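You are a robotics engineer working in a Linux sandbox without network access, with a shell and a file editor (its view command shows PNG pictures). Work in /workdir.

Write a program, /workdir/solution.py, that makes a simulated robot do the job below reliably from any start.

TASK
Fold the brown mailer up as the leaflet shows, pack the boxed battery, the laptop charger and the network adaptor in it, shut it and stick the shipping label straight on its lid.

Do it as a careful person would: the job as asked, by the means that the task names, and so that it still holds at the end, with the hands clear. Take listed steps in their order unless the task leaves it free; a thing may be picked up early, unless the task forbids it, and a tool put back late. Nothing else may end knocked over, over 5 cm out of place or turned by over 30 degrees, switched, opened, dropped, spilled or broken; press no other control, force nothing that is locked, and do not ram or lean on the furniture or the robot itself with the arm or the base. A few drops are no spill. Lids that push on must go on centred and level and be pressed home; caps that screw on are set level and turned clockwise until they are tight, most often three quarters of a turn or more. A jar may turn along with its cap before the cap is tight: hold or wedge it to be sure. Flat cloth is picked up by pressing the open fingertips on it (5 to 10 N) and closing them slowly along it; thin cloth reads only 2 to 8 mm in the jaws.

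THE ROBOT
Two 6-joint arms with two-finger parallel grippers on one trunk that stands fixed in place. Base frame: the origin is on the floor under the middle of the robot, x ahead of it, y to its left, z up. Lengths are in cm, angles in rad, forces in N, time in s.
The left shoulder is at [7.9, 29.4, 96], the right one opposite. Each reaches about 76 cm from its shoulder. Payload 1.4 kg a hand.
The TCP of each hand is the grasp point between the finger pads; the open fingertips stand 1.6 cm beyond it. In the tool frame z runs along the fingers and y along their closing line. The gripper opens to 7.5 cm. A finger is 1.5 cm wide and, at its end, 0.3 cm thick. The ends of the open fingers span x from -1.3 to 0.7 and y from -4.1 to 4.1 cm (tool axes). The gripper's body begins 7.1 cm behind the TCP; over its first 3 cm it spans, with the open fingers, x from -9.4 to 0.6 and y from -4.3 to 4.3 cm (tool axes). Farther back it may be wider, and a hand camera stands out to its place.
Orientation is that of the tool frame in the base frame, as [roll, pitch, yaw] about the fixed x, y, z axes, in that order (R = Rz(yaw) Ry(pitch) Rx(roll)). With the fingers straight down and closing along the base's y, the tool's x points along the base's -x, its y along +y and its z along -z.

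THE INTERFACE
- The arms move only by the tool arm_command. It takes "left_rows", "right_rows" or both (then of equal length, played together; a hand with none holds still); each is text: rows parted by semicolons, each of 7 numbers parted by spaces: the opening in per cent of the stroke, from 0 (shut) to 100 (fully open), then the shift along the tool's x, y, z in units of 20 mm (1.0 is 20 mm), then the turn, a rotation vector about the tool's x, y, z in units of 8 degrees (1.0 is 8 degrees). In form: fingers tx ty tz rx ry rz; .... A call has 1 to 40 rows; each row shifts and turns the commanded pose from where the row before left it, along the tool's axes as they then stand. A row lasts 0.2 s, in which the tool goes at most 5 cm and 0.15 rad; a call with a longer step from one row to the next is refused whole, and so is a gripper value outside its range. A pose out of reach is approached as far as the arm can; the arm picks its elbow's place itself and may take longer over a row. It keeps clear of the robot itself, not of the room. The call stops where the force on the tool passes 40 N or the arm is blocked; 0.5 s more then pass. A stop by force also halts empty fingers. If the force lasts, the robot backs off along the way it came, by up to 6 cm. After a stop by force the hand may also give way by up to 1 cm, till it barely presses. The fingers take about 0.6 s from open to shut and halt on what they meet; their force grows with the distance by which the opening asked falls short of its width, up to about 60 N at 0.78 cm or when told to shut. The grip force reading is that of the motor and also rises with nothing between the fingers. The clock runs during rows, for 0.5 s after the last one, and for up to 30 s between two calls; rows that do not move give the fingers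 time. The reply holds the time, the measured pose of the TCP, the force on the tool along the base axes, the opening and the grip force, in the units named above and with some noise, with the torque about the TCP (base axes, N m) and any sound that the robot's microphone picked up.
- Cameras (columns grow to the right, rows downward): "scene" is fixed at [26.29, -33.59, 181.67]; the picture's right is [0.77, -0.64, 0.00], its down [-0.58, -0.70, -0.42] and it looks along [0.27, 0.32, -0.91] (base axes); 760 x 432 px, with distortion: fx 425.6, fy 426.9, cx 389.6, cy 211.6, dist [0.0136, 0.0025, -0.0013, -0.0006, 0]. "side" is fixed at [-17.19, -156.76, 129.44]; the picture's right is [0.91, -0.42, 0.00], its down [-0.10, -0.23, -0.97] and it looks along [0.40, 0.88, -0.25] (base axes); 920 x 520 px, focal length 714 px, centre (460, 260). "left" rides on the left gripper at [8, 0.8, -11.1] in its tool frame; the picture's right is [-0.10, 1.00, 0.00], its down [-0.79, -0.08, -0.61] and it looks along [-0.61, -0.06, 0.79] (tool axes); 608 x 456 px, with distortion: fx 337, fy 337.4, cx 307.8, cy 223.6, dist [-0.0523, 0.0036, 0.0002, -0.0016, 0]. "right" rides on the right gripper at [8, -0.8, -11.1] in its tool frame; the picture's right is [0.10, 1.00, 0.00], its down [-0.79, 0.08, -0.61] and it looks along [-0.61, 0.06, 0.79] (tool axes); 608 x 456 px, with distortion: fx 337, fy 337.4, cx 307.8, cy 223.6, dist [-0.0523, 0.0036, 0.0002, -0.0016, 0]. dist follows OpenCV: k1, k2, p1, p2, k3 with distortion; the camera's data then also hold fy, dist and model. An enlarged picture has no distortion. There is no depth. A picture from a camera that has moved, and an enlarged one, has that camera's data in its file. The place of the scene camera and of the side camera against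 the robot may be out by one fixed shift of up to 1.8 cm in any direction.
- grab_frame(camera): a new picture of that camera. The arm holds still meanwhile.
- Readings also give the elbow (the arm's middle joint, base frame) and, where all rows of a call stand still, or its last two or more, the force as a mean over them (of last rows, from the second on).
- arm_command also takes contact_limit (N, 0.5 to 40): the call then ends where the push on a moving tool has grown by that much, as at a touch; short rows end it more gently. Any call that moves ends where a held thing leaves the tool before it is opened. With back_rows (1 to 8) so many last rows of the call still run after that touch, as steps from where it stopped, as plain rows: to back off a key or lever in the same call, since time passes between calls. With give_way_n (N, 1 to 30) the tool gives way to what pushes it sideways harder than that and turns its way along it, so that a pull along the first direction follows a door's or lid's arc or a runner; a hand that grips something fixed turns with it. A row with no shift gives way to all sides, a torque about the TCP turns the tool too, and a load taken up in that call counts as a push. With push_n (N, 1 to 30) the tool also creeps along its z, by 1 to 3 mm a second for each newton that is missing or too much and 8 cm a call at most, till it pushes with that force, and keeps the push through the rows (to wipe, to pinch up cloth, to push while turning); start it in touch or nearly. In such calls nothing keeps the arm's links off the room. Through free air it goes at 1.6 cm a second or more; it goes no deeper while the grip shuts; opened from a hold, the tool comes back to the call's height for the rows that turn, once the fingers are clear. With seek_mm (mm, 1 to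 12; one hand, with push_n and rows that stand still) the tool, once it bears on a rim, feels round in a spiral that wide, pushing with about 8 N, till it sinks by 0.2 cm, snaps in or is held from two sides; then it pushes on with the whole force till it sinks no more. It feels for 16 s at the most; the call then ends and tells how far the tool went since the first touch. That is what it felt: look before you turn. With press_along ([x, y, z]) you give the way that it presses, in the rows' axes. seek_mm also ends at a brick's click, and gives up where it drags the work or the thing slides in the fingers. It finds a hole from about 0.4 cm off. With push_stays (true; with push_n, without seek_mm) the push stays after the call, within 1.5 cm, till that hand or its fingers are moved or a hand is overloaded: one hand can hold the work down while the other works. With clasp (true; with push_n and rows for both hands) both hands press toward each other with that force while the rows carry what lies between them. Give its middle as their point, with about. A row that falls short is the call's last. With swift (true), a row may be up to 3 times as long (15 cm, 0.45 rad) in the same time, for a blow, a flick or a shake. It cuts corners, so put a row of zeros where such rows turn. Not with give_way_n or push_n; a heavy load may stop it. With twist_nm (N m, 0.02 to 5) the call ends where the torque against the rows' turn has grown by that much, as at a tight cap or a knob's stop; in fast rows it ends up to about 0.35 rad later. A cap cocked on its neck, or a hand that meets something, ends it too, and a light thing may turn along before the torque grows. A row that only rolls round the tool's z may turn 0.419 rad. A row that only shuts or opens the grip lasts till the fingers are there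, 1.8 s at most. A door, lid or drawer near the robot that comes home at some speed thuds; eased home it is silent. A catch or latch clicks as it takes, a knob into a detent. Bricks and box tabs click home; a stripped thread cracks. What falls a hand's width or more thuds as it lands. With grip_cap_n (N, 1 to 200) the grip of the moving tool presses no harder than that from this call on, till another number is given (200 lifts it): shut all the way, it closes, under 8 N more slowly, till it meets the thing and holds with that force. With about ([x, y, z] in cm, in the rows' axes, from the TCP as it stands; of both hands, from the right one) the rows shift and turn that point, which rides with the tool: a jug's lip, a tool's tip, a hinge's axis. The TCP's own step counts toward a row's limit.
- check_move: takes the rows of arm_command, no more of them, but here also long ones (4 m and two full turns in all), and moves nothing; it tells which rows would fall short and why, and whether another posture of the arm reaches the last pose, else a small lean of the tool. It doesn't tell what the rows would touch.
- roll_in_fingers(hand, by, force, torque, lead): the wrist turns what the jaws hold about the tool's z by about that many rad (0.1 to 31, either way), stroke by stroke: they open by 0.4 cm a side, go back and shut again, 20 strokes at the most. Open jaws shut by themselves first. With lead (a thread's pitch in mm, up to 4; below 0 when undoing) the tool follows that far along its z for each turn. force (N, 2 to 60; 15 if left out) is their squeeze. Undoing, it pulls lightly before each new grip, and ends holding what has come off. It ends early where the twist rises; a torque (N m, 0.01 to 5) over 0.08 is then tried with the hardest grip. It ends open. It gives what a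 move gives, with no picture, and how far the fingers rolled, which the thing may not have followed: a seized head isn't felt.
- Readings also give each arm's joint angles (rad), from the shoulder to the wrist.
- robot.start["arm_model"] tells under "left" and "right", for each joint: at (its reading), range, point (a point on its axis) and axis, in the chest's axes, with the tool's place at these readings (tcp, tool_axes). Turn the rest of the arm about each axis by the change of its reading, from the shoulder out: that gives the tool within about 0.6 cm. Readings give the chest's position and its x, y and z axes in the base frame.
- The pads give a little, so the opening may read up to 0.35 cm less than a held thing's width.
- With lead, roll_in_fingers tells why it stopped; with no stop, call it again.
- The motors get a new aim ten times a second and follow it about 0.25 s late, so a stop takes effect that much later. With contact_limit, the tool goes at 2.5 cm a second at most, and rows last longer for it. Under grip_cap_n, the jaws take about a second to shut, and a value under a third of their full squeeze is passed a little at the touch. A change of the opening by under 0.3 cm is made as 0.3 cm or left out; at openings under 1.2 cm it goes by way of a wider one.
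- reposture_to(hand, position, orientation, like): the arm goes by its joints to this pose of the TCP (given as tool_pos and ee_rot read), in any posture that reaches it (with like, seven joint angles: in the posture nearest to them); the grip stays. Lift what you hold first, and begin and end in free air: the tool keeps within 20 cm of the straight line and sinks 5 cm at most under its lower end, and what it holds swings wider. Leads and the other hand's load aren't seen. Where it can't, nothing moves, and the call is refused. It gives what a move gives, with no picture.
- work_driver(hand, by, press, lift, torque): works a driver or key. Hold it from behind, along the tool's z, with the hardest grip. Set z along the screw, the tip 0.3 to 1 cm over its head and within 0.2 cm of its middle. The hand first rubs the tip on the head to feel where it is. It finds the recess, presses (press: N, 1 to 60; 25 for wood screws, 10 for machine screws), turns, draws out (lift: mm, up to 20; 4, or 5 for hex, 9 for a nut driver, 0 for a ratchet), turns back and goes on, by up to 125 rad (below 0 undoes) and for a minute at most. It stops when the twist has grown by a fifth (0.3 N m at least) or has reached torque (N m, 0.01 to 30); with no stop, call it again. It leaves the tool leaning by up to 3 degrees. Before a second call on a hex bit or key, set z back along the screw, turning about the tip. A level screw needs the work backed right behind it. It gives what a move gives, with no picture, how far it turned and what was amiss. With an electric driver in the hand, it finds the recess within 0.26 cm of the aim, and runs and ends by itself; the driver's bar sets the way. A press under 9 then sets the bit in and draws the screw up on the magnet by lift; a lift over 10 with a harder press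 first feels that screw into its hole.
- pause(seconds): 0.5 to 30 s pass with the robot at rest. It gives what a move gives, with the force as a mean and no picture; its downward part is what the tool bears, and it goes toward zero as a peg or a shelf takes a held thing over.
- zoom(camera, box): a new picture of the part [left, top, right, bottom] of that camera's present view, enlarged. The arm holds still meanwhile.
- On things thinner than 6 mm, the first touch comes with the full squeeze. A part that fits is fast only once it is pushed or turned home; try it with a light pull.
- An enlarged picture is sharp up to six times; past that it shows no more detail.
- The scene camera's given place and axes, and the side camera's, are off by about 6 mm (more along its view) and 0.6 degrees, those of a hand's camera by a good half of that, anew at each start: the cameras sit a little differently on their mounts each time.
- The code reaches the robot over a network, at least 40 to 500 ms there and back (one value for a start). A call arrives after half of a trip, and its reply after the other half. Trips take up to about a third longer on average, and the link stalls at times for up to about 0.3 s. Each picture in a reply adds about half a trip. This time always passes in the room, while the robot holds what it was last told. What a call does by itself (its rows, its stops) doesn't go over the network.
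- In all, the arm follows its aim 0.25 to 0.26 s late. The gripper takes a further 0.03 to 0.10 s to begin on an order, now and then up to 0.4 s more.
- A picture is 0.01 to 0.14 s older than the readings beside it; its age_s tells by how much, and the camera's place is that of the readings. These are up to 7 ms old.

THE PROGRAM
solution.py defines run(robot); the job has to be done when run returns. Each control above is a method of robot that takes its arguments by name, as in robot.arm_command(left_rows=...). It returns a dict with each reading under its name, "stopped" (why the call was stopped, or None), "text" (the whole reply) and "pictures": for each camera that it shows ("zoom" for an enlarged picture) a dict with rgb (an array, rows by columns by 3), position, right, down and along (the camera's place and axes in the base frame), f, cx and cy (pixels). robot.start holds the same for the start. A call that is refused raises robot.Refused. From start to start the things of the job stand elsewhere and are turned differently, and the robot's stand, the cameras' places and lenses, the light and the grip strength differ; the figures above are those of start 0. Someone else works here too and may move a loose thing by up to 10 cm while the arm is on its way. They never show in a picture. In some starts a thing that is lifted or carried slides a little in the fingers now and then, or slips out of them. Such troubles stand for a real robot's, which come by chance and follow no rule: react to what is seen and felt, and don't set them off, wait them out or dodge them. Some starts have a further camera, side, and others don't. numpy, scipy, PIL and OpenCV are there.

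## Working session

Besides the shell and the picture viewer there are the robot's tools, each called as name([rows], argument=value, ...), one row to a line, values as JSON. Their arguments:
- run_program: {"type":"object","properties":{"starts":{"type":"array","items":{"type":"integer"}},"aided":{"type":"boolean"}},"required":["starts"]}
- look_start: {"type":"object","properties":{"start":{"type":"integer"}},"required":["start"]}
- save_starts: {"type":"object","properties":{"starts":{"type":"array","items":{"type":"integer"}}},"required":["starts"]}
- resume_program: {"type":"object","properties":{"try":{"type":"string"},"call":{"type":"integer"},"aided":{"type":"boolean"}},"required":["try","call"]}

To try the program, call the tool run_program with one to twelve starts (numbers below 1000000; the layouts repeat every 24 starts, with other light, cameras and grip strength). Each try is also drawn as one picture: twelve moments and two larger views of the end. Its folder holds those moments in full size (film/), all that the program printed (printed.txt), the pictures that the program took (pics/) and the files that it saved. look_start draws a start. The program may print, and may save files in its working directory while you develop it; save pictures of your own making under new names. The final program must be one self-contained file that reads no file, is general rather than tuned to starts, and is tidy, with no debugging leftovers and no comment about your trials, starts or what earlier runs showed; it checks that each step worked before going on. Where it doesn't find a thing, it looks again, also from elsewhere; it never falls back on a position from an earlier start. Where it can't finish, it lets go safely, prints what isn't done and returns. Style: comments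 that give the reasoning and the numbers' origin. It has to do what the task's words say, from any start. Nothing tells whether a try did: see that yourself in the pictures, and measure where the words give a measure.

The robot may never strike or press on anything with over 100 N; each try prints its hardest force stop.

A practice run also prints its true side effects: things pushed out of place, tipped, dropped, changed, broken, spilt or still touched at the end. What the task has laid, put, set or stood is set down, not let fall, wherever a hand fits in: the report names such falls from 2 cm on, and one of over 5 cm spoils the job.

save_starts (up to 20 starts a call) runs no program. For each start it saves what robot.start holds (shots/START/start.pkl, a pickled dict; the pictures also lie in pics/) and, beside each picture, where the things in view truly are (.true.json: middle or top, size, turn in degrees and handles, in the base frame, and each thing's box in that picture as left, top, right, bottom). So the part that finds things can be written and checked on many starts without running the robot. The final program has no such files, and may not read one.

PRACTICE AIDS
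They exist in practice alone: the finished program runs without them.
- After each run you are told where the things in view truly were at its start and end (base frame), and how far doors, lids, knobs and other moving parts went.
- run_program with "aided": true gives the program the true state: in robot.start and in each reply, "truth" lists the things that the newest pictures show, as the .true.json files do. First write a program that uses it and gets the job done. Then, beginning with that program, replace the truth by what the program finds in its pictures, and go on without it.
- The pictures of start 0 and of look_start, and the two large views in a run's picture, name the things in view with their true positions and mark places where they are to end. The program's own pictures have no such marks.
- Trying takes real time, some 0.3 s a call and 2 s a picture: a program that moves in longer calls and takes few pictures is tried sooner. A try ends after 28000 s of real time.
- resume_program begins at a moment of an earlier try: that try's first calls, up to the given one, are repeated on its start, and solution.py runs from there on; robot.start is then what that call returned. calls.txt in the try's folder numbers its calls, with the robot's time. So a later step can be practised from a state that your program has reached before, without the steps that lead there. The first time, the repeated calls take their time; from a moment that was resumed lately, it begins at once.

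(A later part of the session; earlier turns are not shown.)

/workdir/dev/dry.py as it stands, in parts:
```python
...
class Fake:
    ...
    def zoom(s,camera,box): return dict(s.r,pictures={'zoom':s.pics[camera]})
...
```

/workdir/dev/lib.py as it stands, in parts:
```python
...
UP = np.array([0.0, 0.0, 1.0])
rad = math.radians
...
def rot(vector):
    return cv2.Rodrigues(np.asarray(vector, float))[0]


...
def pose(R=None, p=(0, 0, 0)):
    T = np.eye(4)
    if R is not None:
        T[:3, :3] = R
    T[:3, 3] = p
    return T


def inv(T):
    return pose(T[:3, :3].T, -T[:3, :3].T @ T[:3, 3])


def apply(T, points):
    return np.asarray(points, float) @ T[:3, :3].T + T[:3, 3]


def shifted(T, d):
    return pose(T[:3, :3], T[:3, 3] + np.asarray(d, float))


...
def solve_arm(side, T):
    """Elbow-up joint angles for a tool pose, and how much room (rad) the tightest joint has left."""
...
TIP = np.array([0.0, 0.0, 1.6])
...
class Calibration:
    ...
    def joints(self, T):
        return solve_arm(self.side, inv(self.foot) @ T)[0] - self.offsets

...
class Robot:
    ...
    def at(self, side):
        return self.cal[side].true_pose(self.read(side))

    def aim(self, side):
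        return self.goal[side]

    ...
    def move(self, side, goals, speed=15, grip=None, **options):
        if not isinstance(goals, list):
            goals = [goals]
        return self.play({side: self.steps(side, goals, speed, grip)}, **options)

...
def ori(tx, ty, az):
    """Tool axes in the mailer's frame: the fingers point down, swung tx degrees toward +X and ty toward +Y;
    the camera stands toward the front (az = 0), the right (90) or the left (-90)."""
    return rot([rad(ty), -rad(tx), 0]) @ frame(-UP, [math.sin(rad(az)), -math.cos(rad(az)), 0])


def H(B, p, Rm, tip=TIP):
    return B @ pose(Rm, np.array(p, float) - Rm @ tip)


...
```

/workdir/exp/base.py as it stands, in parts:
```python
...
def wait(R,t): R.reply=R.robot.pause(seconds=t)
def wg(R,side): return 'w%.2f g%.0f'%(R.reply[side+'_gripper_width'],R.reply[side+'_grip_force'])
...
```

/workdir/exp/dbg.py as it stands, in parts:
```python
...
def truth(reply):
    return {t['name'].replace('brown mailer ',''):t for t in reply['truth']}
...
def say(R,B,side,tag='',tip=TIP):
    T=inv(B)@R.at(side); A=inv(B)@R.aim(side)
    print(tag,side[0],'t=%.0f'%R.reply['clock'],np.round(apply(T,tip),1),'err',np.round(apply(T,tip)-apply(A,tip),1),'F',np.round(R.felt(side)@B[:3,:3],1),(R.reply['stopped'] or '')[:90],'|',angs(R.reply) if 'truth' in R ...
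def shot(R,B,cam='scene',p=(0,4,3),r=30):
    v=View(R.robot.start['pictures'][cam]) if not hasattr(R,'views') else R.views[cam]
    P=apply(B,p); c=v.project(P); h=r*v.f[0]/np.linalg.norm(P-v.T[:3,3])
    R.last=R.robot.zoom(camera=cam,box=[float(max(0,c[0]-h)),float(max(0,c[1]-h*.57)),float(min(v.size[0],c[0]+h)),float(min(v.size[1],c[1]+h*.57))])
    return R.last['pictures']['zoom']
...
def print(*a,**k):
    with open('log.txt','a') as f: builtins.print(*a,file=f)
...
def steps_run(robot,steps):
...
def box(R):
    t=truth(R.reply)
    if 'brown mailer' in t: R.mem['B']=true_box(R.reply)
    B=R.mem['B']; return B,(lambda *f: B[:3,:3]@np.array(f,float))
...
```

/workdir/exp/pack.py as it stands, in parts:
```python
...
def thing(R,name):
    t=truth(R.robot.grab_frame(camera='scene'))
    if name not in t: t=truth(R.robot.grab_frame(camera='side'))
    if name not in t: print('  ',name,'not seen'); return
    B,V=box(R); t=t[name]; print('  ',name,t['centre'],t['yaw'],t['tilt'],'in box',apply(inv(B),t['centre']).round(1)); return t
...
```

```bash
cd /workdir; cat exp/e.py exp/pack.py exp/t.py; cat build.py
```

```text
UPR={'front':89,'back':89}
def on(n,p,a): return apply(panel_frames({**UPR,**a})[n],p)
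def lidpinch(R,side):
    k=SG[side]; B,V=box(R); T=H(B,(k*7.8,5.05,11.5),O(k,-52,-1,-90))
    R.move(side,[park(B,k),shifted(T,T[:3,2]*-11),T],grip=45)
    R.move(side,[T]*4,grip=0,grip_cap_n=200); R.move(side,[(T,V(0,0,-8))]); say(R,B,side,'lid '+wg(R,side))
def release(R,side,d=7):
    B,V=box(R); T=R.aim(side); R.move(side,[T]); R.move(side,[T]*3,grip=45); R.move(side,[shifted(T,T[:3,2]*-d),park(B,SG[side])])
def wing(R,side):
    k=SG[side]; B,V=box(R); name=side+' wing'
    P=Push(R,side,B,name,name,(k*14.2,16.6,-.6),{0:(-k*68,35,-k*30)},11,rest=UPR); T=P.at(-20,0)[0]
    R.move(side,[H(B,M(k,(24,0,15)),P.ori(0)),shifted(T,V(k*4,0,0)),T],grip=0)
    P.go(-20,20,0,.5,6); P.go(20,90,.5,1,8); P.go(90,140,1,1.5,8); wait(R,3); say(R,B,side,140)
    P.go(140,70,1,0,10); R.move(side,[shifted(R.aim(side),V(k*5,0,0)),park(B,k)]); say(R,B,side,'off')
def flap(R,side,apex=135):
    k=SG[side]; B,V=box(R); P=Push(R,side,B,'flap','flap',(k*4,27.2,-.6),{0:(k*2,22,-k*20),90:(k*6,30,-k*30)},22,rest=UPR); T=P.at(-15,0)[0]
    R.move(side,[shifted(T,V(k*6,-8,5)),shifted(T,V(0,0,4)),T],grip=0)
    P.lead(-15,apex); wait(R,3); say(R,B,side,apex)
    P.go(apex,60,1,0,10); R.move(side,[shifted(R.aim(side),V(k*3,-2,3)),H(B,M(k,(14,-6,24)),O(k,-25,15,70))]); say(R,B,side,'off')

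def wedge(B,side,l,f,sf,sr):
    k=SG[side]; a={'lid':l,'flap':f}; p=on('flap',(0,21.68+sf,-.2),a); q=on('lid',(0,21.68-sr,-.2),a); d=q-p
    return H(B,(p+q)/2,rot([np.arctan2(d[2],d[1]),0,0])@O(k,-45,0,90)),np.zeros(3),min(100,np.linalg.norm(d)/.075)
def rear(B,side,l,sr,ty,f=0):
    k=SG[side]; Rm=rot([rad(ty),0,0])@O(k,-45,0,90); F=panel_frames({**UPR,'lid':l})['lid']
    return H(B,apply(F,(0,21.68-sr,-.2)),Rm,np.array([0,3.75*np.sign(Rm[1,1]),1.6])),B[:3,:3]@F[:3,2]*f,100
def tuck(R,side):
    k=SG[side]; o=other(side); B,V=box(R)
    hold(R,o,M(-k,(10.15,-3.4,7.6)),O(-k,-45,8,-20),12,above=4); B,V=box(R)
    T=rear(B,side,-12,2,-20)[0]
    R.move(side,[shifted(T,V(k*8,-6,6)),shifted(T,V(k*3,-1,4)),T],grip=100)
    R.move(side,[rear(B,side,*a) for a in ((0,2,-20),(14,2.5,-18,1),(28,3,-15,1.5))],speed=5); say(R,B,side,28)
    for a in ((33,100,5,3.8),(36,120,4.8,4.2),(48,121,4.6,4.4),(58,119,3.8,4.2)):
        T,_,g=wedge(B,side,*a); R.move(side,[(T,V(0,-1,-1.5),g)],speed=4); say(R,B,side,str(a)+wg(R,side))
    R.move(side,[rear(B,side,66,3.5,25,2),rear(B,side,78,3,25,3)],speed=4); say(R,B,side,78)
    R.move(side,[rear(B,side,90,2.5,25,8)],speed=4); wait(R,3); say(R,B,side,90)
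    R.move(side,[rear(B,side,90,2.5,25,0),shifted(rear(B,side,90,2.5,25,0)[0],V(0,0,8)),park(B,k)],speed=8); say(R,B,side,'off'); unhold(R,o); R.move(o,park(B,-k))
def wing1(R): lidpinch(R,'left'); wing(R,'right'); flap(R,'right')
def wing2(R): pinch(R,'right',lean=1); release(R,'left',11); wing(R,'left'); unpinch(R,'right')
def tuck1(R): tuck(R,'right'); B,V=box(R); shot(R,B,'scene',(0,0,8),20); say(R,B,'right','end')
def run(robot): SHOW[:]=['lid','flap','back wall']; steps_run(robot,[roll2,wing1,wing2,tuck1])
def joints(side,A,B,n=10):
    a,b=solve_arm(side,A)[0],solve_arm(side,B)[0]; return [chain(side,a+(b-a)*(i+1)/n)[-1] for i in range(n)]
ITEMS={'boxed battery':((16.4,5.6,1.7),(0,0,.8)),'laptop charger':((9.2,4.4,2.3),(-2.6,.2,2.1)),'network adaptor':((6.6,2.6,1.6),(5.3,.2,2.1))}
def thing(R,name):
    t=truth(R.robot.grab_frame(camera='scene'))
    if name not in t: t=truth(R.robot.grab_frame(camera='side'))
    if name not in t: print('  ',name,'not seen'); return
    B,V=box(R); t=t[name]; print('  ',name,t['centre'],t['yaw'],t['tilt'],'in box',apply(inv(B),t['centre']).round(1)); return t
def pack(R,name):
    size,goal=ITEMS[name]; t=thing(R,name); B,V=box(R); side='left' if t['centre'][1]>0 else 'right'; k=SG[side]
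    fr=panel_frames({**UPR,'lid':ang(R,'lid'),**{s+' '+n:90 for s in SIDES for n in ('outer','top','inner','front ear','back ear')}})
    best=[]
    for flip,tl,turn in itertools.product((0,180),range(-10,41,5),(90,270) if 'adap' in name else (0,180)):
        I=pose(rot(UP*rad(t['yaw']+flip)),[*t['centre'][:2],74]); G=H(np.eye(4),(0,0,.7),ori(-tl,0,90))
        P=B@pose(rot(UP*rad(turn)),goal)
        room=min(solve_arm(side,T)[1] for T in (I@G,shifted(I@G,UP*5),P@G,shifted(P@G,UP*8)))
        g=gaps_to_mailer(placed(inv(B),arm_balls(side,P@G,size[1]/.075)),fr); g2=min(gaps_to_mailer(placed(inv(B),arm_balls(side,I@G,(size[1]+2)/.075)),fr).values())
        best.append((min(room,.25,g2/5)-abs(tl-(20 if 'adap' in name else 10))*.002,room,flip,tl,turn,min(g,key=g.get),(round(min(g.values()),1),round(g2,1)),I,G,P))
    best.sort(key=lambda b:-b[0]); print('  ',best[0][:7]); I,G,P=best[0][7:]
    T=I@G; op=min(100,(size[1]+2.4)/.075)
    R.move(side,joints(side,R.aim(side),shifted(T,T[:3,2]*-12))+[shifted(T,T[:3,2]*-4)],grip=op); f0=R.felt(side); R.move(side,[T],speed=6)
    R.move(side,[T]*6,grip=0,grip_cap_n=20); say(R,B,side,'grip '+wg(R,side))
    R.move(side,[shifted(T,UP*4)],speed=6,carrying=True); say(R,B,side,'lift '+wg(R,side)); print(R.force(side),f0)
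    B,V=box(R); Q=P@G; hi=shifted(Q,V(0,-1.5,10-goal[2])); mid=blend(shifted(T,UP*10),shifted(hi,V(k*18,-4,1)),1)
    st=R.move(side,[shifted(T,V(0,-4,10))]+joints(side,shifted(T,V(0,-4,10)),mid)+[hi,shifted(Q,V(0,-.2,8.3-goal[2]))],speed=12,carrying=True); say(R,B,side,'over '+wg(R,side))
    if st: resync(R,side); return pack(R,name)
    e=R.aim(side)[:3,3]-R.at(side)[:3,3]
    for h in (2,.7,0):
        R.move(side,[shifted(Q,UP*h+e)],speed=4,carrying=True); say(R,B,side,'down %.1f'%h)
    thing(R,name); w=R.reply[side+'_gripper_width']; Q=R.aim(side)
    R.move(side,[Q]*3,grip=(size[1]+.35)/.075); say(R,B,side,'open '+wg(R,side))
    R.move(side,[shifted(Q,UP*9+V(0,-.5,0))],speed=6); R.move(side,[park(B,k)]); thing(R,name); say(R,B,side,'end')
def leanlid(R,side,l):
    B,V=box(R); C=B@pose(p=(0,5.03,7.45)); T=H(B,(SG[side]*7.8,5.05,11.5),O(SG[side],-52,-1,-90)); a0=R.mem.get('lean',0)
    R.move(side,[(C@pose(rot([rad(a),0,0]))@inv(C)@T,V(0,0,-8)) for a in np.linspace(a0,l,5)[1:]],speed=6); R.mem['lean']=l; say(R,B,side,'lean')

def bend(R):
    pinch(R,'left',lean=0); B,V=box(R); P=Push(R,'right',B,'lid','lid',(7,20.2,.55),{0:(-46,52,63)},-24,rest=UPR); T=P.at(15,0)[0]
    R.move('right',[shifted(T,V(5,-5,2)),T],grip=0); P.go(15,0,0,0); P.go(0,-30,0,1); say(R,B,'right',-30); P.go(-30,-48,1,1.2); wait(R,3); say(R,B,'right',-48)
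    P.go(-48,-5,1,0,12); R.move('right',[shifted(R.aim('right'),V(5,-6,2)),park(B,1)]); say(R,B,'right','off'); unpinch(R,'left')
def pack1(R): pack(R,'boxed battery')
def pack2(R): pack(R,'laptop charger')
def pack3(R): pack(R,'network adaptor'); B,V=box(R); shot(R,B,'scene',(0,0,5),20)
def run(robot): SHOW[:]=['lid','flap','back wall']; steps_run(robot,[roll2,bend,pack1,pack2,pack3])
def hinge(B,l): C=B@pose(p=(0,5.03,7.45)); return C@pose(rot([rad(l),0,0]))@inv(C)@B
def lidgrip(side,B,l): return H(hinge(B,l),(SG[side]*7.8,5.05,12),O(SG[side],-63,-1,-90))
def lidpinch(R,side):
    k=SG[side]; B,V=box(R); l=ang(R,'lid'); T=lidgrip(side,B,l)
    R.move(side,joints(side,R.aim(side),H(B,apply(inv(B)@T,TIP)+(k*9,0,1),O(k,-63,-1,-90)))+[T],grip=55)
    R.move(side,[T]*4,grip=0,grip_cap_n=200); R.mem['lean']=l; say(R,B,side,'lid '+wg(R,side)); R.mem['B0']=B
def leanlid(R,side,l):
    B,V=box(R); R.move(side,[(lidgrip(side,R.mem['B0'],a),V(0,0,-8)) for a in np.linspace(R.mem['lean'],l,5)[1:]],speed=6); R.mem['lean']=l; say(R,B,side,'lean')
def flap(R,side,apex=135,L=20):
    k=SG[side]; B,V=box(R); P=Push(R,side,B,'flap','flap',(k*4,27.2,-.6),{0:(0,36,-k*12),90:(k*8,46,-k*15)},22,rest={**UPR,'lid':L}); T=P.at(-15,0)[0]
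    R.move(side,[shifted(T,V(k*6,-8,5)),shifted(T,V(0,0,4)),T],grip=0)
    P.lead(-15,apex); wait(R,3); say(R,B,side,apex)
    P.go(apex,60,1,0,10); R.move(side,[shifted(R.aim(side),V(k*3,-3,2)),park(B,k)]); say(R,B,side,'off')
def wing(R,side,apex=125):
    k=SG[side]; B,V=box(R); name=side+' wing'; l=ang(R,'lid')
    P=Push(R,side,B,name,name,(k*14.2,16.6,-.6),{0:(-k*68,35,-k*30)},11,rest={**UPR,'lid':l}); T=P.at(-20,0)[0]
    R.move(side,[H(B,M(k,(24,0,15)),P.ori(0)),shifted(T,V(k*4,0,0)),T],grip=0)
    P.go(-20,20,0,.5,6); P.go(20,90,.5,1,8); P.go(90,apex,1,1.5,8); wait(R,2); say(R,B,side,apex)
    P.go(apex,55,1,0,10); R.move(side,[shifted(R.aim(side),V(k*5,0,0)),park(B,k)]); say(R,B,side,'off')
def unlid(R,side):
    B,V=box(R); T=R.aim(side); R.move(side,[T]); R.move(side,[T]*3,grip=45); say(R,B,side,'let go'); T=shifted(T,V(SG[side]*9.5,-.5,2)); R.move(side,[T]+joints(side,T,park(B,SG[side])))
def wing1(R): lidpinch(R,'left'); leanlid(R,'left',30); leanlid(R,'left',20); flap(R,'right'); leanlid(R,'left',0); wing(R,'right')
def wing2(R): SEEN['lid']=0; pinch(R,'right',lean=1); unlid(R,'left'); wing(R,'left'); unpinch(R,'right')
def guide(B,side,l,w,f=0,gap=0):
    k=SG[side]; a={**UPR,'lid':l,side+' wing':w}; F=panel_frames(a)
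    p=on(side+' wing',(k*(9.22+4.6),17.9,-.2),a); q=on('lid',(k*6.8,20.0,-.3-gap),a); y=unit(q-p)
    z0=O(k,-60,20,0)[:,2]; z=unit(z0-y*(z0@y)); x=np.cross(y,z); x*=np.sign(x[2])
    return B@pose(frame(z,x),(p+q)/2-z*1.6),B[:3,:3]@(F[side+' wing'][:3,2]*2.3*f+F['lid'][:3,2]*np.interp(l,(0,30),(0,1))),min(100,np.linalg.norm(q-p)/.075)
def guidein(R):
    B,V=box(R); l=ang(R,'lid')
    def near(s):
        T,_,g=guide(B,s,l,80,0,.8); return [(shifted(T,V(SG[s]*d,0,d*.3)),np.zeros(3),g) for d in (8,1.5)]
    both(R,lambda s,k:near(s),10); say(R,B,'left','near')
    both(R,lambda s,k:[guide(B,s,l,82,.5,.6),guide(B,s,l,98,1,.3)],4); say(R,B,'left',98)
    for a in (12,24,36):
        both(R,lambda s,k:[guide(B,s,a,98,1)],4); say(R,B,'left',a); say(R,B,'right',a)
    shot(R,B,'scene',(0,0,8),20)
def tuck(R,side):
    k=SG[side]; o=other(side); B,V=box(R); T=R.aim(side)
    R.move(side,[T],grip=100); R.move(side,[shifted(T,T[:3,2]*-7)]); say(R,B,side,'out')
    T=rear(B,side,30,3.2,-15)[0]
    R.move(side,[shifted(T,V(k*9,0,6)),shifted(T,V(k*3,0,4)),T],grip=100); say(R,B,side,'on')
    for a in ((36,90,4.9,3.6),(36,105,4.9,4),(38,118,4.8,4.2)):
        T,_,g=wedge(B,side,*a); R.move(side,[(T,V(0,-1,-1.5),g)],speed=4); say(R,B,side,str(a)+wg(R,side))
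    T=R.aim(o); R.move(o,[T],grip=100); R.move(o,[shifted(T,T[:3,2]*-7),park(B,-k)]); say(R,B,side,'alone')
    def two(l,p,f):
        F=panel_frames({**UPR,'lid':l})['lid']; q=apply(F,(0,21.68-4.2,-.2)); p=on('flap',(0,21.68+p[1],-.2),{'lid':l,'flap':p[0]}) if p[0]>0 else np.array([0,*p]); d=q-p
        return H(B,(p+q)/2,rot([np.arctan2(d[2],d[1]),0,0])@O(k,-45,0,90)),B[:3,:3]@F[:3,2]*f,np.linalg.norm(d)/.075
    for a in ((48,(118,4.6),3),(58,(116,3.8),4),(66,(111,3.0),5),(76,(-5.1,8.6),6),(84,(-5.4,8.8),7),(90,(-5.5,9),9)):
        R.move(side,[two(*a)],speed=4); say(R,B,side,str(a)+wg(R,side))
    wait(R,3); say(R,B,side,90); T=R.aim(side)
    R.move(side,[T,shifted(T,V(0,0,8)),park(B,k)],speed=8); say(R,B,side,'off')
def tuck1(R): tuck(R,'right'); B,V=box(R); shot(R,B,'scene',(0,0,8),20); wait(R,10); say(R,B,'right','end')
def run(robot): SHOW[:]=['lid','flap']; steps_run(robot,[pack3,wing1,wing2,guidein,tuck1])
import sys,glob,base64,pickle
parts=sorted(glob.glob('/workdir/src/*.py'))
txt=''.join(open(p).read() for p in parts)
open('/workdir/dev/lib.py','w').write(txt)
for e in sys.argv[1:]:
    if ':' in e:
        r,s=e.split(':'); d=glob.glob('/workdir/runs/%03d_*'%int(r))[0]; b=open(f'{d}/state_{s}.pkl','rb').read()
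        txt+='\nRESUME=%r\n'%base64.b64encode(b); print('resume',d.split('/')[-1],'call',int(open(f'{d}/state_{s}.n').read()) if glob.glob(f'{d}/state_{s}.n') else pickle.loads(b)['n'])
    else: txt+='\n\n'+open(e).read()
open('/workdir/solution.py','w').write(txt)
```

View /workdir/start0/pics/000_scene.png

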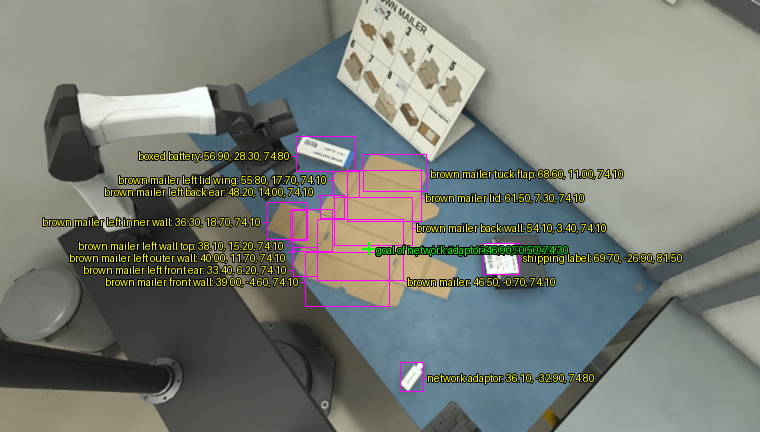

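```bash
cd /workdir; cat runs/068*/log.txt; cat runs/069*/log.txt; cat runs/069*/printed.txt | tail -20; python3 - <<E
import json,glob
for f in glob.glob('shots/4/pics/*.true.json'):
    d=json.load(open(f))
    for t in (d if isinstance(d,list) else d.get('things',d)):
        if 'label' in str(t) or 'feeder' in str(t): print(f,t)
E
ls runs/069*/ runs/069*/pics
```

```text
== take
   shipping label [58.4, -30.0, 81.5] -102.0 0 in box [29.5 19.3  7.5]
at r t=676 [ 0.3 -2.5 -0.2] err [ 0.3 -0.4 -0.2] F [-0.1  1.9 -1.1]  |  None None | llw~89 l=92 rlw=89
   at [58.4, -30.0, 81.5] -102.0 0 [7.6, 7.6, 0.0] [81.5, 81.6] [0. 0. 0.]
shutw0.03 g52 r t=678 [ 0.3 -2.2  0.9] err [ 0.3 -0.1  0.9] F [-0.1  6.2 -4.7]  | 41.7 1.1 74.1 -95.0 0 | llw~89 l=92 rlw=89
   shut [58.4, -30.1, 82.2] -102.0 0 [7.6, 7.6, 0.0] [81.5, 83.0] [0.1 0.  0.7]
(0, -0.3, 1.5)w0.03 g52 r t=679 [ 0.3 -2.3  1. ] err [ 0.3  0.1 -0.5] F [-1.2 -4.7  2.4]  | 41.7 1.1 74.1 -95.0 0 | llw~89 l=92 rlw=89
   up [58.4, -30.1, 82.3] -101.0 0 [7.6, 7.6, 0.0] [81.5, 83.0] [0.1 0.  0.8]
(0, -0.5, 4)w0.03 g52 r t=681 [ 0.2 -3.2  1.3] err [ 0.2 -0.6 -2.7] F [ -0.9 -10.4   9.9]  | 41.7 1.1 74.1 -95.0 0 | llw~89 l=92 rlw=89
   up [57.4, -29.9, 82.3] -100.0 0 [7.6, 7.6, 0.0] [81.5, 83.2] [ 0.1 -1.   0.8]
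(0, -2, 8)w0.03 g51 r t=683 [ 0.5 -6.8  1.5] err [ 0.5 -2.7 -6.5] F [ -0.5 -10.7  18.1]  | 41.7 1.1 74.1 -95.0 0 | llw~89 l=92 rlw=89
   up [53.5, -29.4, 82.5] -99.0 0 [7.6, 7.6, 0.0] [81.5, 83.5] [ 0.4 -4.9  1. ]
== take
   shipping label [58.4, -30.0, 81.5] -102.0 0 in box [29.5 19.3  7.5]
at r t=676 [ 0.4 -2.4  0.4] err [ 0.4 -0.4 -0.2] F [-0.2  2.7 -1.6]  |  None None | 
shutw0.00 g52 r t=678 [ 0.3 -2.2  0.9] err [ 0.3 -0.1  0.4] F [-0.3  3.3 -2.6]  |  None None | 
== peel
35 r t=683 [ 0.3 -2.   1.4] err [0.3 0.1 0.8] F [-0.3  5.9  6.7]  |  None None | 
   up [58.4, -30.1, 82.3] -102.0 0 [7.6, 7.6, 0.0] [81.5, 83.1] [0.1 0.  0.8]
50 r t=688 [ 0.3 -1.7  1.5] err [0.3 0.1 0.8] F [-0.9  4.3  6.8]  | 41.7 1.1 74.1 -95.0 0 | 
   up [58.4, -30.1, 82.5] -101.0 0 [7.6, 7.6, 0.0] [81.5, 83.5] [0.1 0.  1. ]
65 r t=694 [ 0.2 -1.4  1.8] err [0.2 0.2 0.8] F [-0.6  3.   7.3]  | 41.7 1.1 74.1 -95.0 0 | 
   up [58.4, -30.1, 82.7] -101.0 0 [7.6, 7.6, 0.0] [81.5, 83.9] [0.1 0.  1.2]
80 r t=700 [ 0.2 -1.1  2.1] err [0.2 0.2 1.1] F [-0.5  2.9  6.7]  | 41.7 1.1 74.1 -95.0 0 | 
   up [58.4, -30.1, 82.8] -101.0 0 [7.6, 7.6, 0.0] [81.5, 84.1] [0.1 0.  1.3]
2 r t=702 [ 0.2 -1.2  2.2] err [ 0.2 -1.  -0.8] F [-0.3  1.   1.3]  | 41.7 1.1 74.1 -95.0 0 | 
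   up [58.4, -30.1, 82.8] -101.0 0 [7.6, 7.6, 0.0] [81.5, 84.1] [0.1 0.  1.3]
4 r t=704 [ 0.2 -1.   2.4] err [ 0.2 -2.  -2.5] F [-0.5  1.   5.5]  | 41.7 1.1 74.1 -95.0 0 | 
   up [58.4, -30.1, 82.8] -101.0 0 [7.6, 7.6, 0.0] [81.5, 84.1] [0.1 0.  1.3]
!! tight right -0.49 [ 0.08  1.21  0.24  1.52  0.05 -1.28]
7 r t=706 [ 0.1 -0.5  3.2] err [ 0.1 -3.3 -4.8] F [-0.6  1.6  9.9]  | 41.7 1.1 74.1 -95.0 0 | 
   up [58.7, -30.1, 83.1] -101.0 2 [7.6, 7.6, 0.0] [81.8, 84.5] [0.  0.3 1.6]
shots/4/pics/000_side.true.json {'name': 'shipping label', 'centre': [58.4, -30.0, 81.5], 'size': [7.6, 7.6, 0.0], 'yaw': -102.0, 'tilt': 0, 'foot_top_z': [81.5, 81.6], 'box': [488, 412, 584, 476]}
shots/4/pics/000_scene.true.json {'name': 'shipping label', 'centre': [58.4, -30.0, 81.5], 'size': [7.6, 7.6, 0.0], 'yaw': -102.0, 'tilt': 0, 'foot_top_z': [81.5, 81.6], 'box': [506, 207, 548, 248]}
shots/4/pics/000_right.true.json {'name': 'shipping label', 'centre': [58.4, -30.0, 81.5], 'size': [7.6, 7.6, 0.0], 'yaw': -102.0, 'tilt': 0, 'foot_top_z': [81.5, 81.6], 'box': [360, 298, 384, 336]}
shots/4/pics/000_left.true.json {'name': 'shipping label', 'centre': [58.4, -30.0, 81.5], 'size': [7.6, 7.6, 0.0], 'yaw': -102.0, 'tilt': 0, 'foot_top_z': [81.5, 81.6], 'box': [-13, 302, 30, 333]}
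runs/069_start4/:
calls.txt
film
film.png
log.txt
pics
printed.txt
solution.py
state_peel.pkl
state_take.pkl

runs/069_start4/pics:
349_scene.json
349_scene.png
356_zoom.json
356_zoom.png
360_zoom.json
360_zoom.png
364_zoom.json
364_zoom.png
368_zoom.json
368_zoom.png
370_zoom.json
370_zoom.png
372_zoom.json
372_zoom.png
375_zoom.json
375_zoom.png
```

View /workdir/runs/069_start4/pics/368_zoom.png

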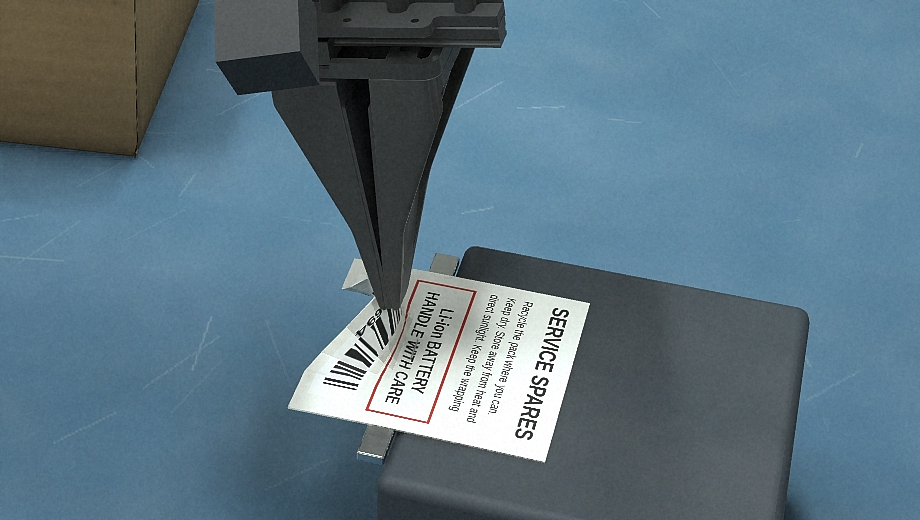

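```bash
cd /workdir; cat runs/069*/calls.txt | tail -32 | cut -c1-150; ls pics | head -80
```

```text
283 648.4 s arm_command
284 649.5 s arm_command
285 653.1 s pause
286 658.4 s arm_command
287 658.5 s zoom
288 669.2 s pause
289 669.3 s grab_frame
290 673.7 s arm_command
291 675.7 s arm_command
292 677.6 s arm_command
293 678.4 s arm_command
294 680.4 s arm_command
295 682.6 s pause
296 682.7 s zoom
297 684.4 s arm_command
298 686.3 s arm_command
299 688.4 s pause
300 688.5 s zoom
301 690.3 s arm_command
302 692.1 s arm_command
303 694.2 s pause
304 694.4 s zoom
305 696.2 s arm_command
306 698.0 s arm_command
307 700.2 s pause
308 700.3 s zoom
309 702.0 s arm_command
310 702.2 s zoom
311 703.7 s arm_command
312 703.8 s zoom
313 705.8 s arm_command
314 705.9 s zoom
cal.png
hand.png
leaf.png
rect.png
scenes0.png
scenes1.png
sheet.png
tops0.png
tops1.png
```

```bash
cd /workdir; ls runs/068*/pics; python3 - <<E
import cv2,glob,numpy as np
fs=sorted(glob.glob('runs/068*/pics/*zoom.png'))+sorted(glob.glob('runs/069*/pics/*zoom.png'))
ims=[cv2.imread(f) for f in fs]
print([(f,i.shape) for f,i in zip(fs,ims)])
ims=[cv2.resize(i[170:500,200:640],None,fx=1.1,fy=1.1) for i in ims if i.shape[1]==920]
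while len(ims)%4: ims.append(ims[0]*0)
cv2.imwrite('pics/sheet.png',np.vstack([np.hstack(ims[i:i+4]) for i in range(0,len(ims),4)]))
E
```

```text
349_scene.json
349_scene.png
352_zoom.json
352_zoom.png
354_zoom.json
354_zoom.png
356_zoom.json
356_zoom.png
358_zoom.json
358_zoom.png
360_zoom.json
360_zoom.png
361_zoom.json
361_zoom.png
[('runs/068_start4/pics/352_zoom.png', (520, 920, 3)), ('runs/068_start4/pics/354_zoom.png', (520, 920, 3)), ('runs/068_start4/pics/356_zoom.png', (520, 920, 3)), ('runs/068_start4/pics/358_zoom.png', (520, 920, 3)), ('runs/068_start4/pics/360_zoom.png', (520, 920, 3)), ('runs/068_start4/pics/361_zoom.png', (434, 760, 3)), ('runs/069_start4/pics/356_zoom.png', (520, 920, 3)), ('runs/069_start4/pics/360_zoom.png', (520, 920, 3)), ('runs/069_start4/pics/364_zoom.png', (520, 920, 3)), ('runs/069_start4/pics/368_zoom.png', (520, 920, 3)), ('runs/069_start4/pics/370_zoom.png', (520, 920, 3)), ('runs/069_start4/pics/372_zoom.png', (520, 920, 3)), ('runs/069_start4/pics/375_zoom.png', (520, 920, 3))]
```

View /workdir/pics/sheet.png

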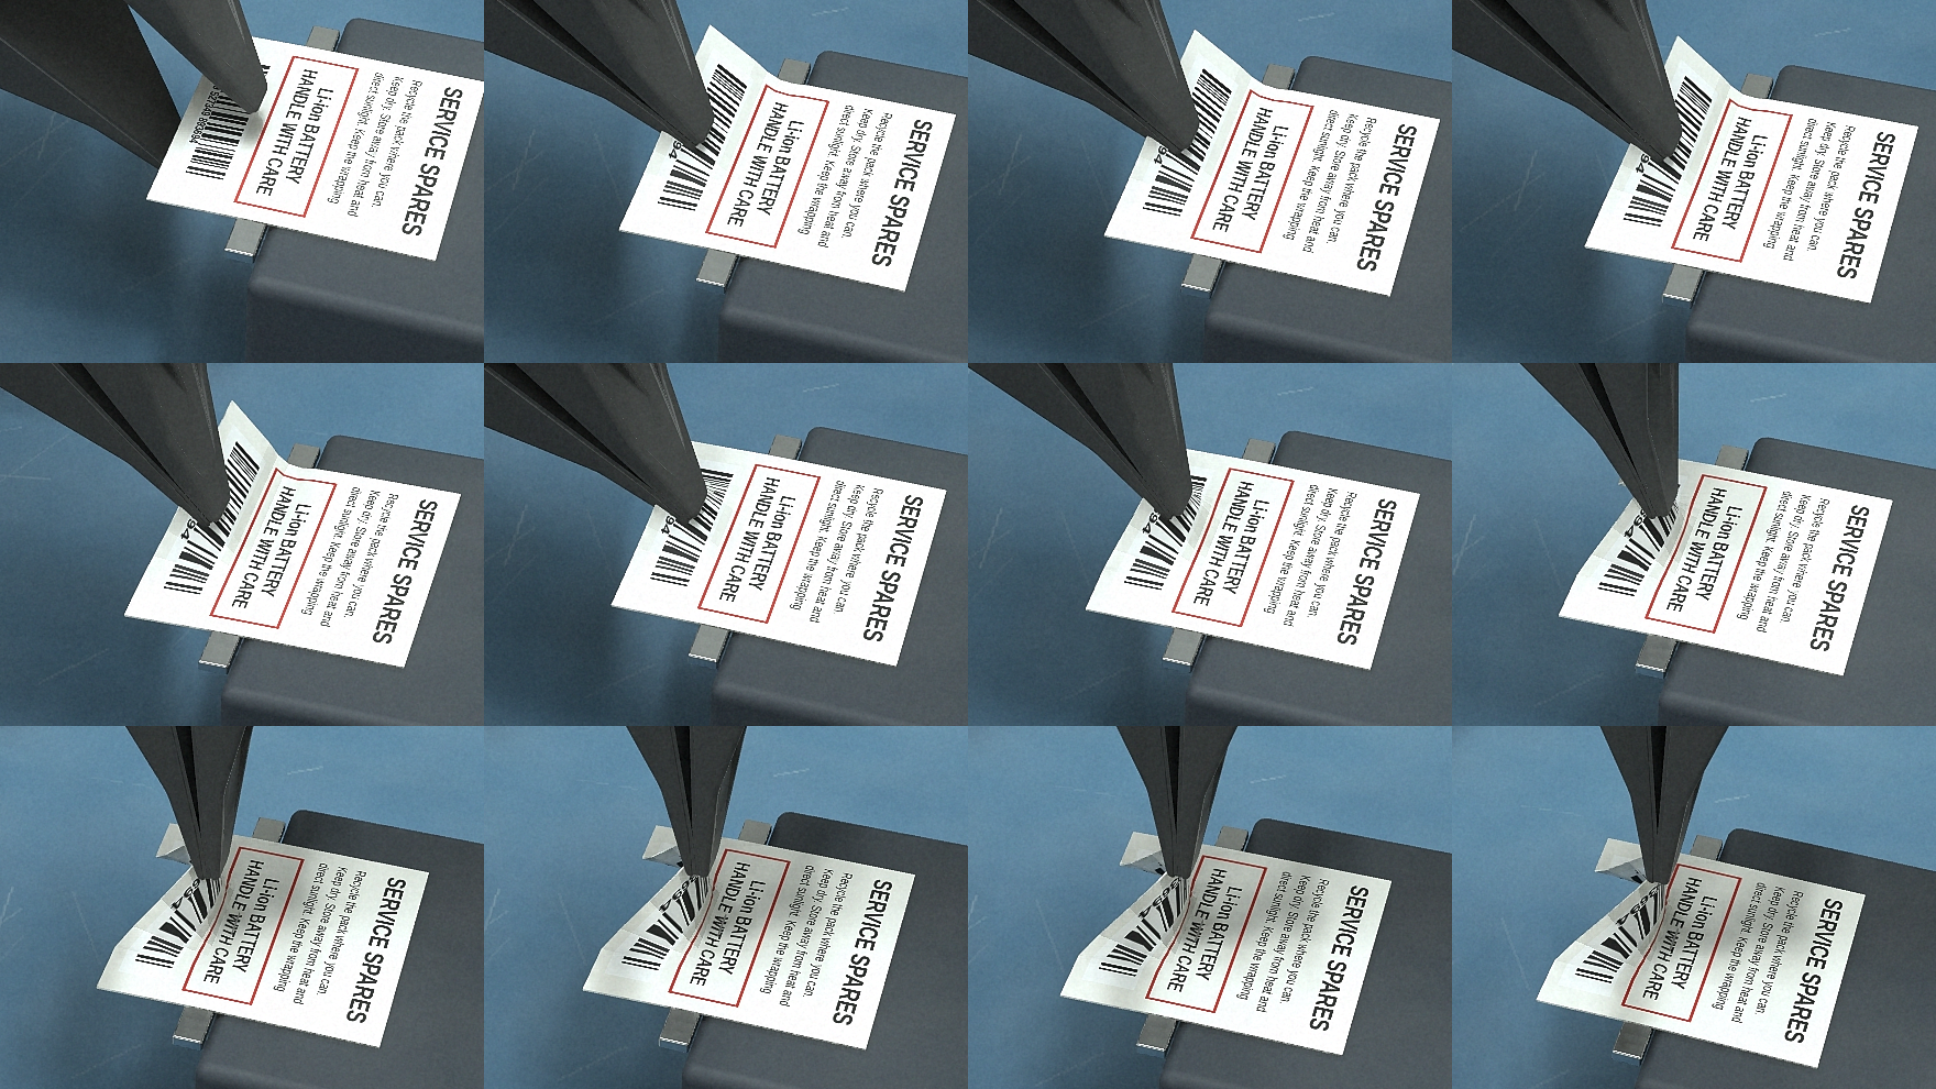

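```bash
cd /workdir; cat dev/py dev/log dev/dry.py; cat > /tmp/q.py <<E
from opt import *
L=pose(rot(UP*rad(-102)),[58.4,-30,81.5])
for a in (-20,-10,0,5,10,15,20,35,90,110,130):
  print(a,[ (az,round(solve_arm('right',H(L,(0,-2.2,0),ori(0,90-a,az)))[1],2), round(solve_arm('right',H(L,(0,-10.2,0),ori(0,90-a,az)))[1],2)) for az in (90,-90)])
E
dev/py /tmp/q.py
```

```text
#!/bin/bash
OMP_NUM_THREADS=1 OPENBLAS_NUM_THREADS=1 PYTHONPATH=/workdir/dev:$PYTHONPATH exec python3 "$@"
#!/bin/bash
cd /workdir; cat $(dev/last)/log.txt | grep -v 'trunk' | sed 's/  */ /g; s/\[ /[/g; s/ \]/]/g' | cut -c1-${1:-220}
# dry run of solution.py on a perfect fake robot: usage dry.py [start] [cx cy yaw]
import sys,os,pickle,json,copy,time
import numpy as np
os.makedirs('/tmp/dry',exist_ok=True); os.chdir('/tmp/dry')
if os.path.exists('log.txt'): os.remove('log.txt')
sys.path.insert(0,'/workdir'); import solution as S
from scipy.spatial.transform import Rotation
class Fake:
    class Refused(Exception): pass
    def __init__(s,k):
        s.start=pickle.load(open(f'/workdir/shots/{k}/start.pkl','rb')); s.pics=s.start['pictures']
        s.r={k:v for k,v in s.start.items() if k!='pictures'}; s.r['stopped']=None; s.r['text']=''; s.r['truth']=[]
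        if not getattr(S,'RESUME',None): s.r['truth']=[t for t in json.load(open(f'/workdir/shots/{k}/pics/000_scene.true.json'))['things'] if t['name']=='brown mailer']
        s.start=dict(s.r,pictures=s.pics); s.T={a:S.pose(Rotation.from_euler('xyz',s.r[a+'_ee_rot']).as_matrix(),s.r[a+'_tool_pos']) for a in S.SIDES}
        if getattr(S,'RESUME',None): 
            s.T=dict(pickle.loads(S.base64.b64decode(S.RESUME))['state'][0])
            for a in S.SIDES: s.r[a+'_tool_pos']=list(s.T[a][:3,3]); s.r[a+'_ee_rot']=list(Rotation.from_matrix(s.T[a][:3,:3]).as_euler('xyz'))
            s.start=dict(s.r,pictures=s.pics)
    def arm_command(s,**k):
        for a in S.SIDES:
            rows=k.get(a+'_rows')
            if rows:
                for r in rows.split(';'):
                    v=np.array(r.split(),float)
                    assert np.linalg.norm(v[1:4])*2<=5 and np.linalg.norm(v[4:])*S.rad(8)<=.15,v
                    s.T[a]=s.T[a]@S.pose(S.rot(v[4:]*S.rad(8)),v[1:4]*2)
                n=rows.count(';')+1; s.r[a+'_gripper_width']=v[0]*.075
            s.r[a+'_tool_pos']=list(s.T[a][:3,3]); s.r[a+'_ee_rot']=list(Rotation.from_matrix(s.T[a][:3,:3]).as_euler('xyz'))
        if len(sys.argv)>2: s.r['truth']=[dict(name='brown mailer',centre=[float(v) for v in sys.argv[2:4]]+[74],yaw=float(sys.argv[4]))]+[dict(name='brown mailer '+n,now=85) for n in ('front wall','back wall')]
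        s.r['clock']+=n*.2+.6; return dict(s.r)
    def reposture_to(s,hand,position,orientation,**k):
        s.T[hand]=S.pose(Rotation.from_euler('xyz',orientation).as_matrix(),position); s.r[hand+'_tool_pos']=position; s.r[hand+'_ee_rot']=orientation; return dict(s.r)
    def pause(s,seconds): return dict(s.r)
    def grab_frame(s,camera): return dict(s.r,pictures={camera:s.pics[camera]})
    def zoom(s,camera,box): return dict(s.r,pictures={'zoom':s.pics[camera]})
S.say=lambda *a,**k:None
t=time.time(); f=Fake(int(sys.argv[1]) if len(sys.argv)>1 else 4)
try: S.run(f)
finally: print(open('log.txt').read() if os.path.exists('log.txt') else '', 'sim %.0f cpu %.0f'%(f.r['clock'],time.time()-t))
-20 [(90, np.float64(-0.65), np.float64(-0.96)), (-90, np.float64(-0.74), np.float64(-1.07))]
-10 [(90, np.float64(-0.48), np.float64(-0.78)), (-90, np.float64(-0.58), np.float64(-0.93))]
0 [(90, np.float64(-0.24), np.float64(-0.53)), (-90, np.float64(-0.36), np.float64(-0.71))]
5 [(90, np.float64(-0.09), np.float64(-0.37)), (-90, np.float64(-0.22), np.float64(-0.57))]
10 [(90, np.float64(0.07), np.float64(-0.19)), (-90, np.float64(-0.06), np.float64(-0.4))]
15 [(90, np.float64(0.24), np.float64(0.01)), (-90, np.float64(0.11), np.float64(-0.21))]
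20 [(90, np.float64(0.42), np.float64(0.22)), (-90, np.float64(0.29), np.float64(0.01))]
35 [(90, np.float64(0.74), np.float64(0.57)), (-90, np.float64(0.38), np.float64(0.35))]
90 [(90, np.float64(0.14), np.float64(0.54)), (-90, np.float64(0.32), np.float64(0.33))]
110 [(90, np.float64(-1.82), np.float64(-0.16)), (-90, np.float64(-1.4), np.float64(-0.02))]
130 [(90, np.float64(-3.76), np.float64(-1.62)), (-90, np.float64(-3.33), np.float64(-1.19))]
```

```bash
cd /workdir; cat > exp/l.py <<'E'
def lab(R,tag,B=None,cams=('side',),r=14):
    for c in cams:
        T=R.at('right'); shot(R,pose(p=apply(T,TIP)),c,(2,0,0),r)
    t=truth(R.last).get('shipping label')
    if t: print('  ',tag,t['centre'],t['yaw'],t['tilt'],t['size'],t['foot_top_z'],'' if B is None else apply(inv(B),t['centre']).round(1))
def strip(L,a,r=1.0,x=0): return H(L,(x,-1.27-r*np.cos(rad(a)),r*np.sin(rad(a))),ori(0,90-a,90))
def take(R):
    B,V=box(R); t=thing(R,'shipping label'); L=pose(rot(UP*rad(t['yaw'])),t['centre']); R.mem['L']=L
    T=strip(L,18); A=shifted(T,T[:3,2]*-5)
    R.move('right',joints('right',R.aim('right'),A),grip=30); R.move('right',[T],speed=4); say(R,L,'right','at')
    R.move('right',[T]*5,grip=0,grip_cap_n=200); say(R,L,'right','shut'+wg(R,'right')); lab(R,'shut',L)
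def peel(R):
    L=R.mem['L']; T=strip(L,18)
    for f in ((0,-4,0),(0,-8,-2),(0,-13,-6),(0,-18,-10),(0,-24,-14)):
        R.move('right',[(T,L[:3,:3]@f)],speed=4); wait(R,1.); say(R,L,'right',f); lab(R,'pull',L)
        if apply(inv(L)@R.at('right'),TIP)[1]<-4: break
    R.move('right',[shifted(R.at('right'),UP*3)],speed=3); say(R,L,'right','up'); lab(R,'up',L)
def run(robot): SHOW[:]=['xx']; steps_run(robot,[take,peel])
E
EXTRA="exp/l.py" dev/b
```

```text
      1   File "/workdir/solution.py", line 892, in run
      1   File "/workdir/solution.py", line 582, in steps_run
      1   File "/workdir/solution.py", line 882, in take
      1 TypeError: 'NoneType' object is not subscriptable
```

run_program(starts=[4], aided=true)

```text
start 4: the program ran to its end; ended at 28 s after 22 calls; force stops 0; side effects: sp label is still touched; picture: runs/070_start4/film.png
truly, at the start (base frame, cm): brown mailer middle [45.3, 2.2, 74.1], turned -81.0 degrees; boxed battery middle [56.8, 41.1, 74.8], turned -91.0 degrees; brown mailer inside top [45.7, 2.2, 74.3], turned -81.0 degrees; laptop charger middle [33.1, 35.3, 75.1], turned 85.0 degrees; network adaptor middle [58.2, -16.3, 74.8], turned 33.0 degrees; shipping label middle [58.4, -30.0, 81.5], turned -102.0 degrees; brown mailer left front ear middle [35.1, 12.9, 74.1], turned to -0.0 degrees (shut 90.0, open 0.0); brown mailer left inner wall middle [42.0, 23.8, 74.1], turned to 0.0 degrees (shut 90.0, open 0.0); brown mailer left wall top middle [42.6, 19.9, 74.1], turned to 0.0 degrees (shut 90.0, open 0.0); brown mailer left outer wall middle [43.2, 16.0, 74.1], turned to -0.0 degrees (shut 90.0, open 0.0); brown mailer left back ear middle [51.7, 15.4, 74.1], turned to 0.0 degrees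 (shut 90.0, open 0.0); brown mailer front wall middle [36.8, 0.9, 74.1], turned to -0.0 degrees (shut 90.0, open 0.0); brown mailer left lid wing middle [60.1, 16.4, 74.1], turned to 0.0 degrees (shut 90.0, open 0.0); brown mailer back wall middle [53.7, 3.4, 74.1], turned to -0.0 degrees (shut 90.0, open 0.0); brown mailer right inner wall middle [48.5, -19.5, 74.1], turned to 0.0 degrees (shut 90.0, open 0.0); brown mailer right front ear middle [38.8, -11.1, 74.1], turned to -0.0 degrees (shut 90.0, open 0.0)
truly, at the end (base frame, cm): brown mailer middle [45.3, 2.2, 74.1], turned -81.0 degrees; boxed battery middle [56.8, 41.1, 74.8], turned -91.0 degrees; brown mailer inside top [45.7, 2.2, 74.3], turned -81.0 degrees; laptop charger middle [33.1, 35.3, 75.1], turned 85.0 degrees; network adaptor middle [58.2, -16.3, 74.8], turned 33.0 degrees; shipping label middle [58.1, -30.0, 82.0], turned -100.0 degrees; label feeder middle [62.5, -30.8, 77.7], turned -100.0 degrees; brown mailer right inner wall middle [48.5, -19.5, 74.1], turned to 0.0 degrees (shut 90.0, open 0.0); brown mailer right wall top middle [48.0, -15.6, 74.1], turned to 0.0 degrees (shut 90.0, open 0.0); brown mailer right outer wall middle [47.4, -11.7, 74.1], turned to -0.0 degrees (shut 90.0, open 0.0); brown mailer right back ear middle [55.4, -8.6, 74.1], turned to 0.0 degrees (shut 90.0, open 0.0); brown mailer right front ear middle [38.8, -11.1, 74.1], turned to -0.0 degrees (shut 90.0, open 0.0); brown mailer right lid wing middle [63.7, -7.0, 74.1], turned to 0.0 degrees (shut 90.0, open 0.0); brown mailer left front ear middle [35.1, 12.9, 74.1], turned to -0.0 degrees (shut 90.0, open 0.0); brown mailer left inner wall middle [42.0, 23.8, 74.1], turned to 0.0 degrees (shut 90.0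, open 0.0); brown mailer left wall top middle [42.6, 19.9, 74.1], turned to 0.0 degrees (shut 90.0, open 0.0)
truly, parts that move: brown mailer left front ear turns from 90 (shut) to 0 (open) degrees: -0 at the start, -0 to -0 on the way, -0 at the end; brown mailer left inner wall turns from 90 (shut) to 0 (open) degrees: 0 at the start, 0 to 0 on the way, 0 at the end; brown mailer left wall top turns from 90 (shut) to 0 (open) degrees: 0 at the start, 0 to 0 on the way, 0 at the end; brown mailer left outer wall turns from 90 (shut) to 0 (open) degrees: -0 at the start, -0 to -0 on the way, -0 at the end; brown mailer left back ear turns from 90 (shut) to 0 (open) degrees: 0 at the start, 0 to 0 on the way, 0 at the end; brown mailer front wall turns from 90 (shut) to 0 (open) degrees: -0 at the start, -0 to -0 on the way, -0 at the end; brown mailer left lid wing turns from 90 (shut) to 0 (open) degrees: 0 at the start, 0 to 0 on the way, 0 at the end; brown mailer back wall turns from 90 (shut) to 0 (open) degrees: -0 at the start, -0 to -0 on the way, -0 at the end
```

```bash
cd /workdir; dev/log 200
```

```text
== take
 shipping label [58.4, -30.0, 81.5] -102.0 0 in box [33.9 7.9 7.5]
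at r t=7 [-0.1 -2.3 0.6] err [-0.1 -0.1 0.3] F [0.2 2.8 -1.3] | 45.3 2.2 74.1 -81.0 0 | 
shutw0.03 g48 r t=9 [-0.1 -2.3 0.6] err [-0.1 -0. 0.3] F [0.3 2.1 -1.] | 45.3 2.2 74.1 -81.0 0 | 
 shut [58.4, -30.1, 81.9] -102.0 0 [7.6, 7.6, 0.0] [81.5, 82.4] [0.1 0. 0.4]
== peel
(0, -4, 0) r t=12 [-0.2 -2.4 0.6] err [-0.2 -0.2 0.3] F [0.5 -0.5 -1.5] | 45.3 2.2 74.1 -81.0 0 | 
 pull [58.4, -30.1, 81.9] -102.0 0 [7.6, 7.6, 0.0] [81.5, 82.4] [0.1 0. 0.4]
(0, -8, -2) r t=15 [-0.3 -2.5 0.5] err [-0.3 -0.2 0.2] F [0.7 -3.8 -3.7] | 45.3 2.2 74.1 -81.0 0 | 
 pull [58.4, -30.1, 81.9] -102.0 0 [7.6, 7.6, 0.0] [81.5, 82.4] [0.1 0. 0.4]
(0, -13, -6) r t=18 [-0.2 -2.8 -0.] err [-0.2 -0.5 -0.3] F [0.8 -7.7 -7.6] | 45.3 2.2 74.1 -81.0 0 | 
 pull [58.4, -30.1, 81.9] -102.0 0 [7.6, 7.6, 0.0] [81.5, 82.3] [0.1 0. 0.4]
(0, -18, -10) r t=21 [-0.2 -2.9 -0.2] err [-0.2 -0.6 -0.5] F [1. -12.7 -11.3] | 45.3 2.2 74.1 -81.0 0 | 
 pull [58.4, -30.1, 81.9] -102.0 0 [7.6, 7.6, 0.0] [81.5, 82.3] [0.1 0. 0.4]
(0, -24, -14) r t=24 [-0.2 -3. -0.5] err [-0.2 -0.8 -0.8] F [1.1 -18.7 -14.8] | 45.3 2.2 74.1 -81.0 0 | 
 pull [58.4, -30.1, 81.9] -102.0 0 [7.6, 7.6, 0.0] [81.5, 82.3] [0.1 0. 0.4]
up r t=27 [-0.3 -2.7 0.9] err [-0.2 0.3 -1.5] F [-0.3 -11.9 7.] | 45.3 2.2 74.1 -81.0 0 | 
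 up [58.1, -30.0, 82.0] -100.0 0 [7.6, 7.6, 0.0] [81.5, 82.6] [0.1 -0.3 0.5]
```

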